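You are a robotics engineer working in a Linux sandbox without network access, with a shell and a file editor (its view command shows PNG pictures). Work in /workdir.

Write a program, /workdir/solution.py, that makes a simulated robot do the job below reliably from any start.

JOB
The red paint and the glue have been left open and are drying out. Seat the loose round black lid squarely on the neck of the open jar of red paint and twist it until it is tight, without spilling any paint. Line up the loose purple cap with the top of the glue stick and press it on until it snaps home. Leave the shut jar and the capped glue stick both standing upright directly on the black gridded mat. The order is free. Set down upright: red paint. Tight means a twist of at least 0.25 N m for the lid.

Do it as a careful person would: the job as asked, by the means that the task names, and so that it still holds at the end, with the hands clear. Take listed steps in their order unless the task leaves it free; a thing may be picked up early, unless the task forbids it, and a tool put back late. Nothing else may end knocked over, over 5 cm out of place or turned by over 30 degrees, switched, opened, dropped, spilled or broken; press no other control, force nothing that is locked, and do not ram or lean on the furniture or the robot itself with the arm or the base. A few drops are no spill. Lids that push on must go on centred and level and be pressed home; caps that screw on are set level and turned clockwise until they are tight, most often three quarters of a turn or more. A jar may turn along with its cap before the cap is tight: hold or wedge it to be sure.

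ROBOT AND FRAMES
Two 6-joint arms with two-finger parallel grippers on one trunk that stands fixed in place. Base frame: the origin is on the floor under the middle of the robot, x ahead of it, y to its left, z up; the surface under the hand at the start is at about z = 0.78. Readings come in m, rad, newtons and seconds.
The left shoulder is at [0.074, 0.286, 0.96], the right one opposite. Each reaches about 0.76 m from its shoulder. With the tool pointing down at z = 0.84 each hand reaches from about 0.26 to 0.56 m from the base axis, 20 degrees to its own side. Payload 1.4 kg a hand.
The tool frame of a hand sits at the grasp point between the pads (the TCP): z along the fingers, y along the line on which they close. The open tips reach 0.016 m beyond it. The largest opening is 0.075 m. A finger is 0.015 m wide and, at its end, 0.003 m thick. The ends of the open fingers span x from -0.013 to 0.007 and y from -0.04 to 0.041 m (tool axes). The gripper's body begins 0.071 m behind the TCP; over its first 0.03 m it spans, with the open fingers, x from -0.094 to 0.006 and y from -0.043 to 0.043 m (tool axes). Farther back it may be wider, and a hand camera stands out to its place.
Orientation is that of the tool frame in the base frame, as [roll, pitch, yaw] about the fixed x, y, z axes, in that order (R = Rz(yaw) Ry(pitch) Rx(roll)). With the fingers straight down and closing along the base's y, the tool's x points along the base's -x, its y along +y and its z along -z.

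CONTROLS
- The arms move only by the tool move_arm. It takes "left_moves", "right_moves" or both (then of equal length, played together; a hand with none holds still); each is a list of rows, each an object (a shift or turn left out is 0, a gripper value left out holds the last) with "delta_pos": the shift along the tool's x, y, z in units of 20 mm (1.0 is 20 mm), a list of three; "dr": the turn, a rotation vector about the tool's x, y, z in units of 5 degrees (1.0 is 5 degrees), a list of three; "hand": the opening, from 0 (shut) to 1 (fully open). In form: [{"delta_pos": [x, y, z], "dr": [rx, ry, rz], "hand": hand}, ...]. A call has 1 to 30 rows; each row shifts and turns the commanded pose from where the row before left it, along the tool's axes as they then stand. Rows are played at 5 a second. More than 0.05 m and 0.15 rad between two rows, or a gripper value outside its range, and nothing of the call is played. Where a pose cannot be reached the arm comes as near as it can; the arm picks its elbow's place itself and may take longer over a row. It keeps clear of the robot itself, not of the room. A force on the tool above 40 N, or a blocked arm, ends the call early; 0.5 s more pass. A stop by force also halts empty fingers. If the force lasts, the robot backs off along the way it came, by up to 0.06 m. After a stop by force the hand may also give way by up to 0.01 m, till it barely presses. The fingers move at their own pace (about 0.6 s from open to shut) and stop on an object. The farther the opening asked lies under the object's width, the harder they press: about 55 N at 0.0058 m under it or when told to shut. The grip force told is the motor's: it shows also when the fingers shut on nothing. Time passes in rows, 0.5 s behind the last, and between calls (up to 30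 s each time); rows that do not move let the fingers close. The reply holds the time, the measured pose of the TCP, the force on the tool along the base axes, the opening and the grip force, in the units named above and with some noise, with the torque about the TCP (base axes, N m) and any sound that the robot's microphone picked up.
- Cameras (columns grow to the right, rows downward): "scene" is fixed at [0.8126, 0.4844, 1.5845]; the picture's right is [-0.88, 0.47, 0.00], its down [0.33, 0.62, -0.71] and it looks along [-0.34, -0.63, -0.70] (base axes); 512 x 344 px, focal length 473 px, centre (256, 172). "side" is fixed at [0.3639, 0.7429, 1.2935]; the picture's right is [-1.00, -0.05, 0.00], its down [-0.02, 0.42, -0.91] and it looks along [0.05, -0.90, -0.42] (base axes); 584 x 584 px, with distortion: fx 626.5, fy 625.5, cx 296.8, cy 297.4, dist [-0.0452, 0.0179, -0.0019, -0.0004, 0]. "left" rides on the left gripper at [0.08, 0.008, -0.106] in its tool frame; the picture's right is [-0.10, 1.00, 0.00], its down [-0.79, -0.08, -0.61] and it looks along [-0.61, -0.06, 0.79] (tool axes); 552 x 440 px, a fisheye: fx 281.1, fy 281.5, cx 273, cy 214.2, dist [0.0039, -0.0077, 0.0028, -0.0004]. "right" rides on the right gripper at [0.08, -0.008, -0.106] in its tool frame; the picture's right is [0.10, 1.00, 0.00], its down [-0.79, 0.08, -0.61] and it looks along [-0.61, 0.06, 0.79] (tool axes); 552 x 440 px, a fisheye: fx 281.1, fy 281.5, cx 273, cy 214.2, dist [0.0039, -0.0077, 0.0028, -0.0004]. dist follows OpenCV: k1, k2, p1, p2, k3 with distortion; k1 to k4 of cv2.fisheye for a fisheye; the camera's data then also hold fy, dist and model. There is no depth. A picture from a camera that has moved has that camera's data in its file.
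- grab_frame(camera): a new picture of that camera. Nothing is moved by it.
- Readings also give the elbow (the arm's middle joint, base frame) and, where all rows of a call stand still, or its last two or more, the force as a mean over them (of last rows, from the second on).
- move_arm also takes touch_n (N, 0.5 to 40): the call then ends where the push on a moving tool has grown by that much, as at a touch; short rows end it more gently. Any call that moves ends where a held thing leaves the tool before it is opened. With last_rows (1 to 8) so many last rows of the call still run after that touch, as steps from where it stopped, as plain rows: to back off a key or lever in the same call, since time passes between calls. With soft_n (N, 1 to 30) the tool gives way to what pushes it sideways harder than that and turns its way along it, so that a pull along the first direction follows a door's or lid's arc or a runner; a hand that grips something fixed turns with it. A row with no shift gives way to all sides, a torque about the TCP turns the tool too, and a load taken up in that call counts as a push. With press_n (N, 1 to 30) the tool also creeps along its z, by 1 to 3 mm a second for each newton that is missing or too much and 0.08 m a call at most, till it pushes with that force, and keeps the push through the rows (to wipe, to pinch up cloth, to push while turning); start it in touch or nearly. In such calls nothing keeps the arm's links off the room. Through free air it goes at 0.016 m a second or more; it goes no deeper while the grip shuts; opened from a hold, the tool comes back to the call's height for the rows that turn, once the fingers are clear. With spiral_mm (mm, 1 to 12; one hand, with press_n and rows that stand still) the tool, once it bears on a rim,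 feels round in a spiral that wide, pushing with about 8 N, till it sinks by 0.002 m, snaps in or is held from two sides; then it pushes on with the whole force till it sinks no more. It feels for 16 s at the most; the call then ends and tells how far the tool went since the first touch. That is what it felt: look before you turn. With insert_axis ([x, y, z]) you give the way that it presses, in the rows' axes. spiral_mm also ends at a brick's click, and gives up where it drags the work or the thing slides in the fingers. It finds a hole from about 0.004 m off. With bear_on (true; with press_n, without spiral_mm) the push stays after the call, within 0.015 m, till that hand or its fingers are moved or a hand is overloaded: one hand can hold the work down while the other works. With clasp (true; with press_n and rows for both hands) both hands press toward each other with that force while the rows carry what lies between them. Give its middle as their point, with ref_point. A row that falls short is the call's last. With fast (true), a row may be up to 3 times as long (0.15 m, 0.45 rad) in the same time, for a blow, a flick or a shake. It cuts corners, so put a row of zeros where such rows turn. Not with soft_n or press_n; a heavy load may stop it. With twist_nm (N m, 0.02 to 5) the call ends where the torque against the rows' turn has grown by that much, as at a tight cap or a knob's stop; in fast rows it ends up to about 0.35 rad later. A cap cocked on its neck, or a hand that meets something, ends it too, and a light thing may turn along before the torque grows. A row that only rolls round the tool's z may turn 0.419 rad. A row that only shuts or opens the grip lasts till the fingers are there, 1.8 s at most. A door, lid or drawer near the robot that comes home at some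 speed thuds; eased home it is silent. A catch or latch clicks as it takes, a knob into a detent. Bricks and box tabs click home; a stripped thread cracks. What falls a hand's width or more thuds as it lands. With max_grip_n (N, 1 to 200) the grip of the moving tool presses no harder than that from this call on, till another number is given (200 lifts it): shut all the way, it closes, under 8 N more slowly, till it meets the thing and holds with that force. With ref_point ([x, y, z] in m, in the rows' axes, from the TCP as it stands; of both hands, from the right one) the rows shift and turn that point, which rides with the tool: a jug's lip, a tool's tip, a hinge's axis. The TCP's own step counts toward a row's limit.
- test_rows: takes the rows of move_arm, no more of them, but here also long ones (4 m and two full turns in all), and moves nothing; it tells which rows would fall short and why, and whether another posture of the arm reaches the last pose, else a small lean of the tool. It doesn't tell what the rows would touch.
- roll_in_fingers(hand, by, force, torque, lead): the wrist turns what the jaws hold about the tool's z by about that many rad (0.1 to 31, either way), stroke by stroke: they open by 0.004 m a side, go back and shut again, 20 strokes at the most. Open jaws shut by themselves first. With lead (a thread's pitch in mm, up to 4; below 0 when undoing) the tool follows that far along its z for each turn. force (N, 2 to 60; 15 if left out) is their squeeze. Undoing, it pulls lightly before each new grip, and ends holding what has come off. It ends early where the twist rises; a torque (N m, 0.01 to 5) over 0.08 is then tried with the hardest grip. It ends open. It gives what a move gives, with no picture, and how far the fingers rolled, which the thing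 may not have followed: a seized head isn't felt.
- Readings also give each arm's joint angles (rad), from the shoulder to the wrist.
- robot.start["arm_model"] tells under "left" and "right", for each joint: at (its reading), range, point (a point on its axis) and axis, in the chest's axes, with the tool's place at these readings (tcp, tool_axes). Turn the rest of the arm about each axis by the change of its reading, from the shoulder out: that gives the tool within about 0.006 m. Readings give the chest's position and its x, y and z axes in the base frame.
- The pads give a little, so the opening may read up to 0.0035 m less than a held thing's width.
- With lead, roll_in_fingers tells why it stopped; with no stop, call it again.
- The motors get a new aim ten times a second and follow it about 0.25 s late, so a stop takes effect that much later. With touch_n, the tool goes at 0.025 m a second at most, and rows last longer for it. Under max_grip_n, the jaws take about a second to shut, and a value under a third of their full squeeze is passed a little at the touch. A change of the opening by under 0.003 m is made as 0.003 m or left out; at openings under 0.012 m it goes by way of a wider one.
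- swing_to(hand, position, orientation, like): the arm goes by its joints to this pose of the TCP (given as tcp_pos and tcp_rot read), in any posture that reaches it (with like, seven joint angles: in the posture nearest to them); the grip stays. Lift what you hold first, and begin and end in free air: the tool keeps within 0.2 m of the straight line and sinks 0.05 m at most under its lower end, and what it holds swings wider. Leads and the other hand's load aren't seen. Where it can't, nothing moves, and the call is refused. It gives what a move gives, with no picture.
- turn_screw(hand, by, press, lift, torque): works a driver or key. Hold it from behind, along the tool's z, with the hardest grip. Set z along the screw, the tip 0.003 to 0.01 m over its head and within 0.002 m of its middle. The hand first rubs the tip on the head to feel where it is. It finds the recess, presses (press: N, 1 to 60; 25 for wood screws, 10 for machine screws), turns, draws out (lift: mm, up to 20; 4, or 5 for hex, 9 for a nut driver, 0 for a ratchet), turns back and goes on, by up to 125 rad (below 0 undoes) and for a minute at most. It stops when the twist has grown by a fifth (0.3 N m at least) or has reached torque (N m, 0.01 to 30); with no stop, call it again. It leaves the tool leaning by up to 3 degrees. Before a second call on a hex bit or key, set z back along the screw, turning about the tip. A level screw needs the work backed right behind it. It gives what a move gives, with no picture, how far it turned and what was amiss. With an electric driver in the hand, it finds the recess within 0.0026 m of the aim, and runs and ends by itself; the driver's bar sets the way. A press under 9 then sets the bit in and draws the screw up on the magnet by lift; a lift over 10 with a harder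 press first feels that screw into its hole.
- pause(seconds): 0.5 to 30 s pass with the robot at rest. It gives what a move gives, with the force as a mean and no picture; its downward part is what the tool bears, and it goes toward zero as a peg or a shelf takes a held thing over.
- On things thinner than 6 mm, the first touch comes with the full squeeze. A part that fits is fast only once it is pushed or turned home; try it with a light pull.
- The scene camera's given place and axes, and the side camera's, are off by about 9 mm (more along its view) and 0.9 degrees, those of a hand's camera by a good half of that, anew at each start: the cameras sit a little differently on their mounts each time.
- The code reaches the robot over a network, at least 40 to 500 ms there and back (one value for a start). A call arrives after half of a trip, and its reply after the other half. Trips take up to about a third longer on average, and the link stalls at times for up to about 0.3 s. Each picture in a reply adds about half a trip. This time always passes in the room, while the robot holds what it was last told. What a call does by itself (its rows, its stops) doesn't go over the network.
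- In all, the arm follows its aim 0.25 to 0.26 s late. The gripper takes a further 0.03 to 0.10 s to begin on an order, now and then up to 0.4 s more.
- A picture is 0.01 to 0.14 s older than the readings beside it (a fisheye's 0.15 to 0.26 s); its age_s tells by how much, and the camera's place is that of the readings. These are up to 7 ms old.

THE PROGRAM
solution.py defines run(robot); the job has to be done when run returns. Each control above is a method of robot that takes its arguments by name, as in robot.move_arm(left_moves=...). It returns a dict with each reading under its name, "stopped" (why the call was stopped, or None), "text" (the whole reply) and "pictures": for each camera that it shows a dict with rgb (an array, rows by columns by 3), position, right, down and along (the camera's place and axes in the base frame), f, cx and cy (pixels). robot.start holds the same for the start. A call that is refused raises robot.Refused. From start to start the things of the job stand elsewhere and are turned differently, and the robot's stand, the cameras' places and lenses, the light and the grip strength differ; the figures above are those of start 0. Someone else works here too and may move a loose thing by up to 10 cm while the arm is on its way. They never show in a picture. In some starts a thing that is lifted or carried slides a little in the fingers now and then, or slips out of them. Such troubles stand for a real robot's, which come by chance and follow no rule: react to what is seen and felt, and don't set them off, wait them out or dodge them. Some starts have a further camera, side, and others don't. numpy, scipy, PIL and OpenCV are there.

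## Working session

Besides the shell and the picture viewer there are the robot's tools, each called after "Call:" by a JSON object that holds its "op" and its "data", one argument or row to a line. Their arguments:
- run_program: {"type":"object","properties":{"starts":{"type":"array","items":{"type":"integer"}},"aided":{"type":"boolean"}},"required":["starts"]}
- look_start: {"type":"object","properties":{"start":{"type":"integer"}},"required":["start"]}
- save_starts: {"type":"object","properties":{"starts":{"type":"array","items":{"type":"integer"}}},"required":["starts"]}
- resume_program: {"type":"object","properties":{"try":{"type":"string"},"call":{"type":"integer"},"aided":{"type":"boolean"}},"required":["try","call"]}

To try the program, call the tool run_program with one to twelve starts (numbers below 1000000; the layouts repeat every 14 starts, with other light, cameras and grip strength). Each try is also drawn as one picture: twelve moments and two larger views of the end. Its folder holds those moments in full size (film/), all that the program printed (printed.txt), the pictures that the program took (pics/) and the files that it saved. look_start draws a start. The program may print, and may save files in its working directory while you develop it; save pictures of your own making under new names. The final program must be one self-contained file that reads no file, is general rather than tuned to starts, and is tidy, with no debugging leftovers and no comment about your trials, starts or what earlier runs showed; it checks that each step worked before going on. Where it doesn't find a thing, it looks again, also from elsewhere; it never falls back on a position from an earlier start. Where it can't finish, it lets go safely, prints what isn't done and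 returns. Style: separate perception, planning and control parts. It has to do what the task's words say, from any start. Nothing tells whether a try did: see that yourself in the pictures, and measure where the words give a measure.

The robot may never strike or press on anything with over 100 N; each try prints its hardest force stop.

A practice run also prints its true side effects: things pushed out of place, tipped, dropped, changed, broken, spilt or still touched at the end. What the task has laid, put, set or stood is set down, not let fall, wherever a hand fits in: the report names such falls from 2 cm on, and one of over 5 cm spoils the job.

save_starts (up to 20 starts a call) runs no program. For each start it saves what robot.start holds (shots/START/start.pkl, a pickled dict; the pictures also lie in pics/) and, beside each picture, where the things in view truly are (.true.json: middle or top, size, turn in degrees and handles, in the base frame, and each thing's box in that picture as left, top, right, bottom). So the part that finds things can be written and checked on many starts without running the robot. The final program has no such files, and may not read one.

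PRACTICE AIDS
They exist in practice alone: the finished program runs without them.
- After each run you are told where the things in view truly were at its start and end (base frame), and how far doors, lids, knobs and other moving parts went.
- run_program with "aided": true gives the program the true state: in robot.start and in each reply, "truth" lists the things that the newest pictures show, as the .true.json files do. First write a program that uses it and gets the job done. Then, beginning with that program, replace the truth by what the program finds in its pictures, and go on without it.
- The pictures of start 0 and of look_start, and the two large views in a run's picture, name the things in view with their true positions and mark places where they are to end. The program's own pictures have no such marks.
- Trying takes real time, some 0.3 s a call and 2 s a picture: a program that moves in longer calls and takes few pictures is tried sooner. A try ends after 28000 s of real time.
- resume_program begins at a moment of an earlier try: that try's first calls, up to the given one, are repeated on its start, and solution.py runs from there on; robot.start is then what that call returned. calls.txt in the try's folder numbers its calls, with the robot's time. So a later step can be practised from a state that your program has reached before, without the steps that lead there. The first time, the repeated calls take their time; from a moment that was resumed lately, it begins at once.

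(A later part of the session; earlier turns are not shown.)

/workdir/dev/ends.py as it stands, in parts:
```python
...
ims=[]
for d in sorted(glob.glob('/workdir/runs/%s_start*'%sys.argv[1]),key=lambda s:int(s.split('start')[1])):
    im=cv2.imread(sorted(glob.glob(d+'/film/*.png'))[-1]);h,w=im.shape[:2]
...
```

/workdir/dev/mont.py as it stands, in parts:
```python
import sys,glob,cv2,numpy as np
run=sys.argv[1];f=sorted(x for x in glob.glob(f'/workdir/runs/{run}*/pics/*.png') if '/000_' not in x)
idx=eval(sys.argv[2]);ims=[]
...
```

View /workdir/pics/ends.png

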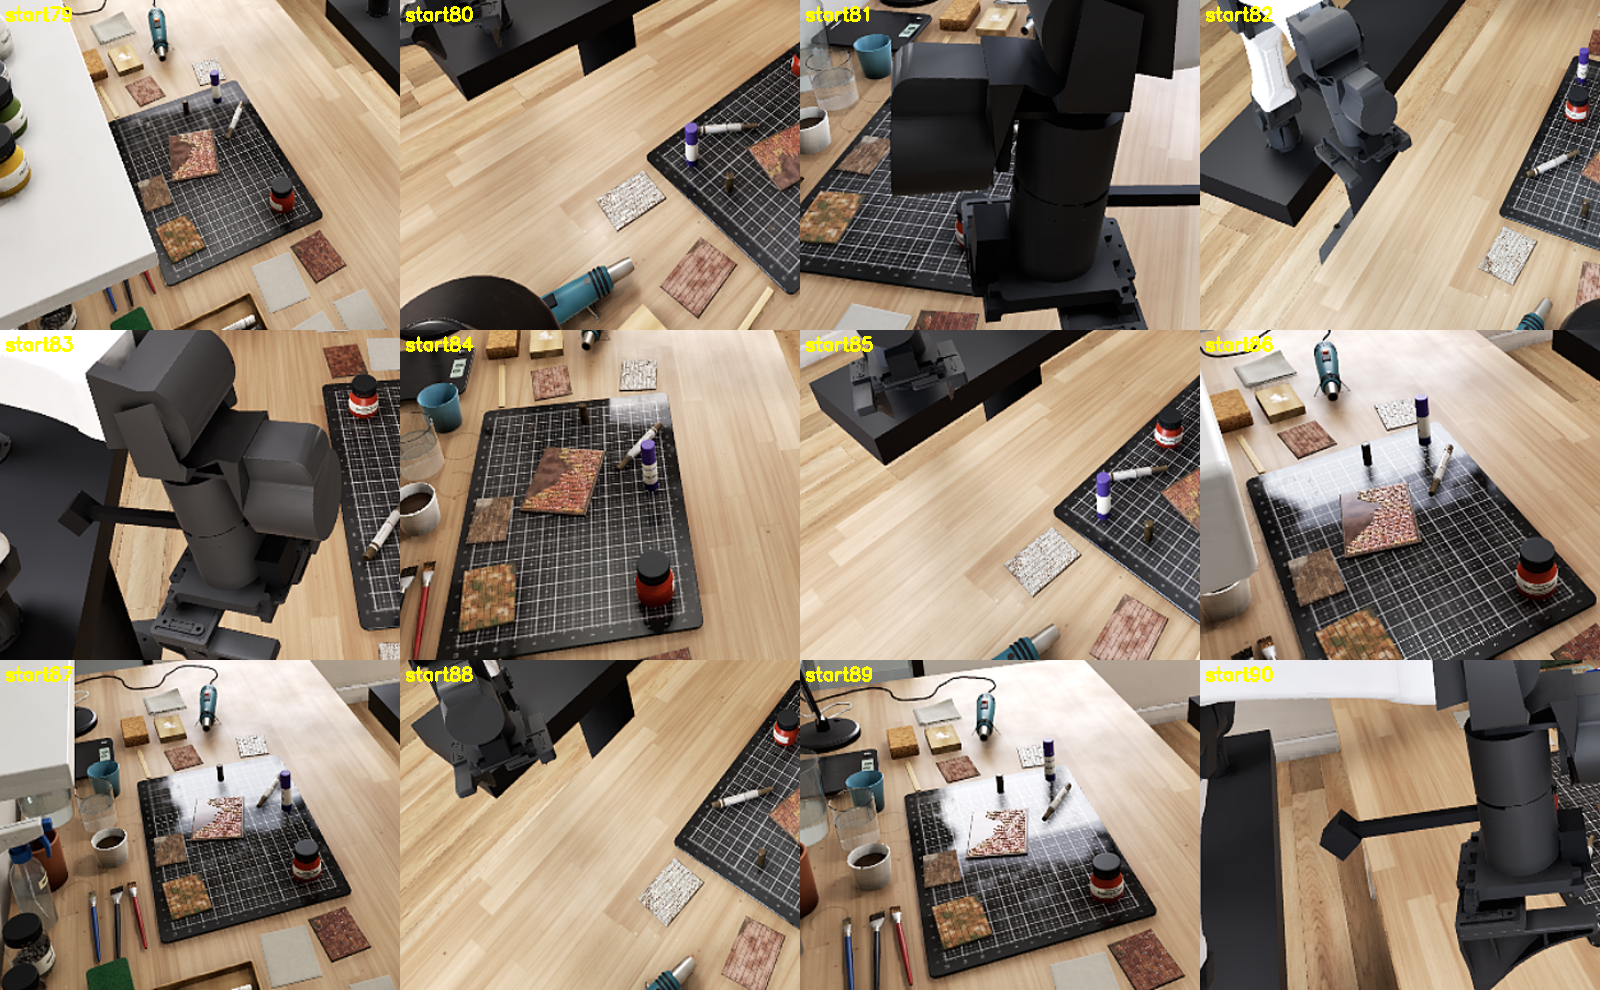

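```bash
cd /workdir && ls runs/040_start90/pics | tail -5; cat > dev/lasthand.py <<'E'
import sys,glob,cv2,numpy as np
ims=[]
for d in sorted(glob.glob('/workdir/runs/%s_start*'%sys.argv[1]),key=lambda s:int(s.split('start')[1])):
    f=sorted(p for p in glob.glob(d+'/pics/*.png')+glob.glob(d+'/pics/*.jpg') if 'left' in p or 'right' in p)
    for p in f[-2:]:
        im=cv2.imread(p);h,w=im.shape[:2]
        im=cv2.resize(im[int(.02*h):int(.72*h),int(.2*w):int(.8*w)],(300,280),interpolation=cv2.INTER_CUBIC)
        cv2.putText(im,d.split('_')[-1],(5,20),0,.6,(0,255,255),2);ims.append(im)
while len(ims)%6: ims.append(ims[0]*0)
cv2.imwrite('/workdir/pics/lasthand.png',np.vstack([np.hstack(ims[i:i+6]) for i in range(0,len(ims),6)]))
E
python3 dev/lasthand.py 040; awk '{print $NF}' runs/040_start86/calls.txt | sort | uniq -c
```

```text
248_left.png
250_left.json
250_left.png
252_left.json
252_left.png
     60 grab_frame
    211 move_arm
      6 swing_to
```

View /workdir/pics/lasthand.png

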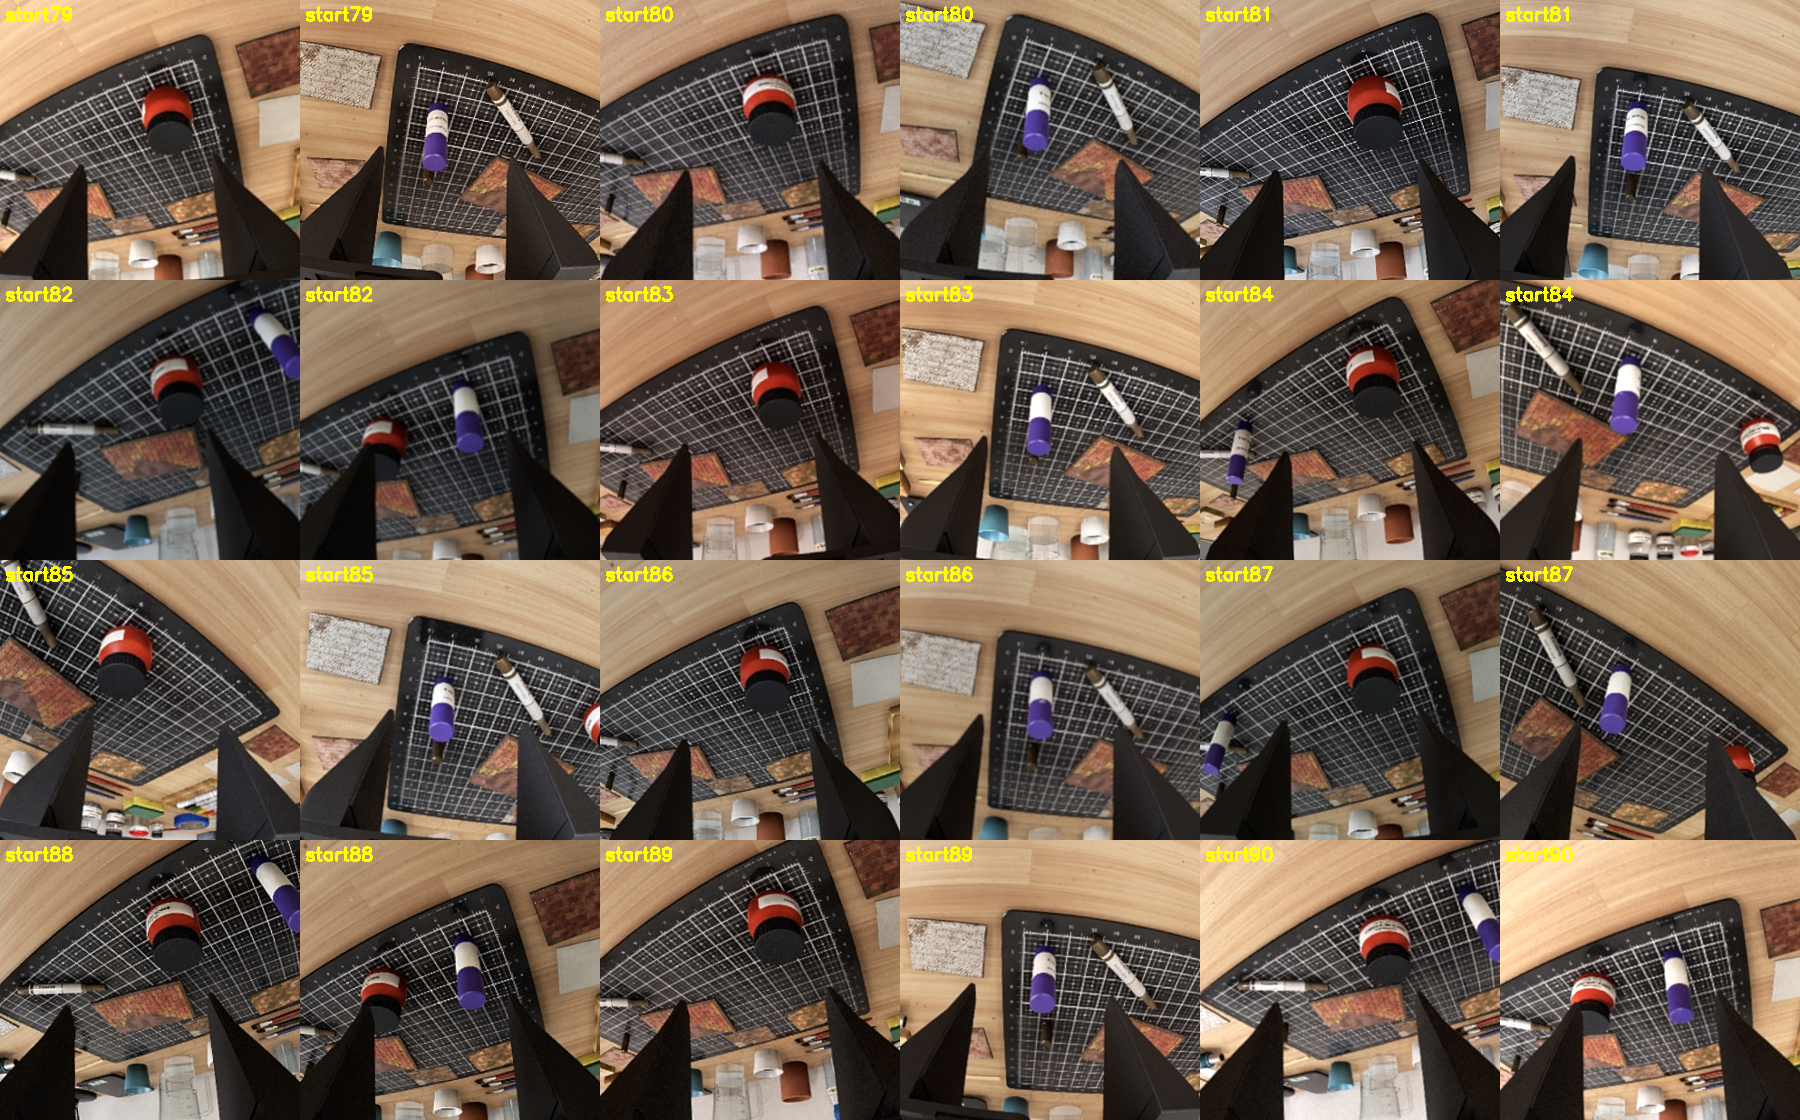

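View /workdir/runs/040_start86/film.png

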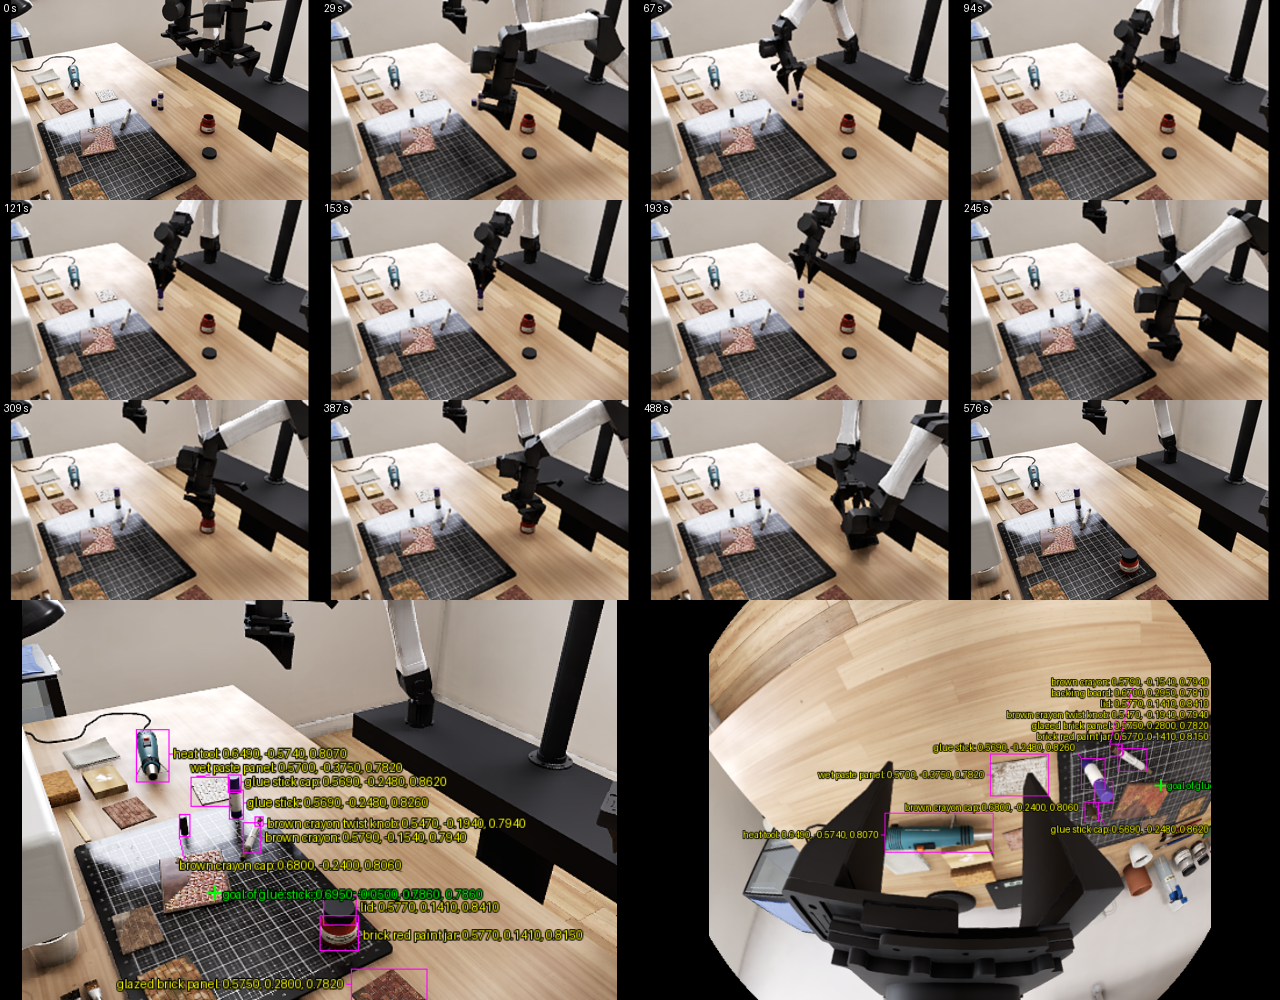

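```bash
cd /workdir && md5sum solution.py runs/040_start79/solution.py runs/040_start90/solution.py; cat runs/040_start*/printed.txt | sort | uniq -c; grep -nE "^(import|from) " solution.py; grep -niE "#.*(start [0-9]|trial|run [0-9]|earlier|debug|todo)" solution.py; head -20 solution.py
```

```text
625fcadf33041170c4d07c9c152abdd4  solution.py
625fcadf33041170c4d07c9c152abdd4  runs/040_start79/solution.py
625fcadf33041170c4d07c9c152abdd4  runs/040_start90/solution.py
     12 Done: jar and glue stick are shut and stand on the mat.
11:import collections
12:import contextlib
13:import functools
15:import cv2
16:import numpy as np
17:from scipy.spatial.distance import cdist
18:from scipy.spatial.transform import Rotation
"""Cap the glue stick, screw the lid onto the jar of red paint, and stand both on the gridded mat.

The parts, in order:
  geometry    poses as 4 x 4 matrices in the base frame; lengths in m and angles in rad unless named otherwise
  perception  finds the mat, fixes each hand picture on the mat's grid, and fits the things' outlines to it
  arm model   kinematics, and a calibration that learns from those pictures where each hand truly is
  planning    chooses the hand, the grasp, the place and the way
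  control     moves an arm to true poses, and pushes and twists through its soft joints
  the job     handling actions and the job's steps, each checked, and taken up again after a setback
"""
import collections
import contextlib
import functools

import cv2
import numpy as np
from scipy.spatial.distance import cdist
from scipy.spatial.transform import Rotation

# ---------------------------------------------------------------- geometry
```

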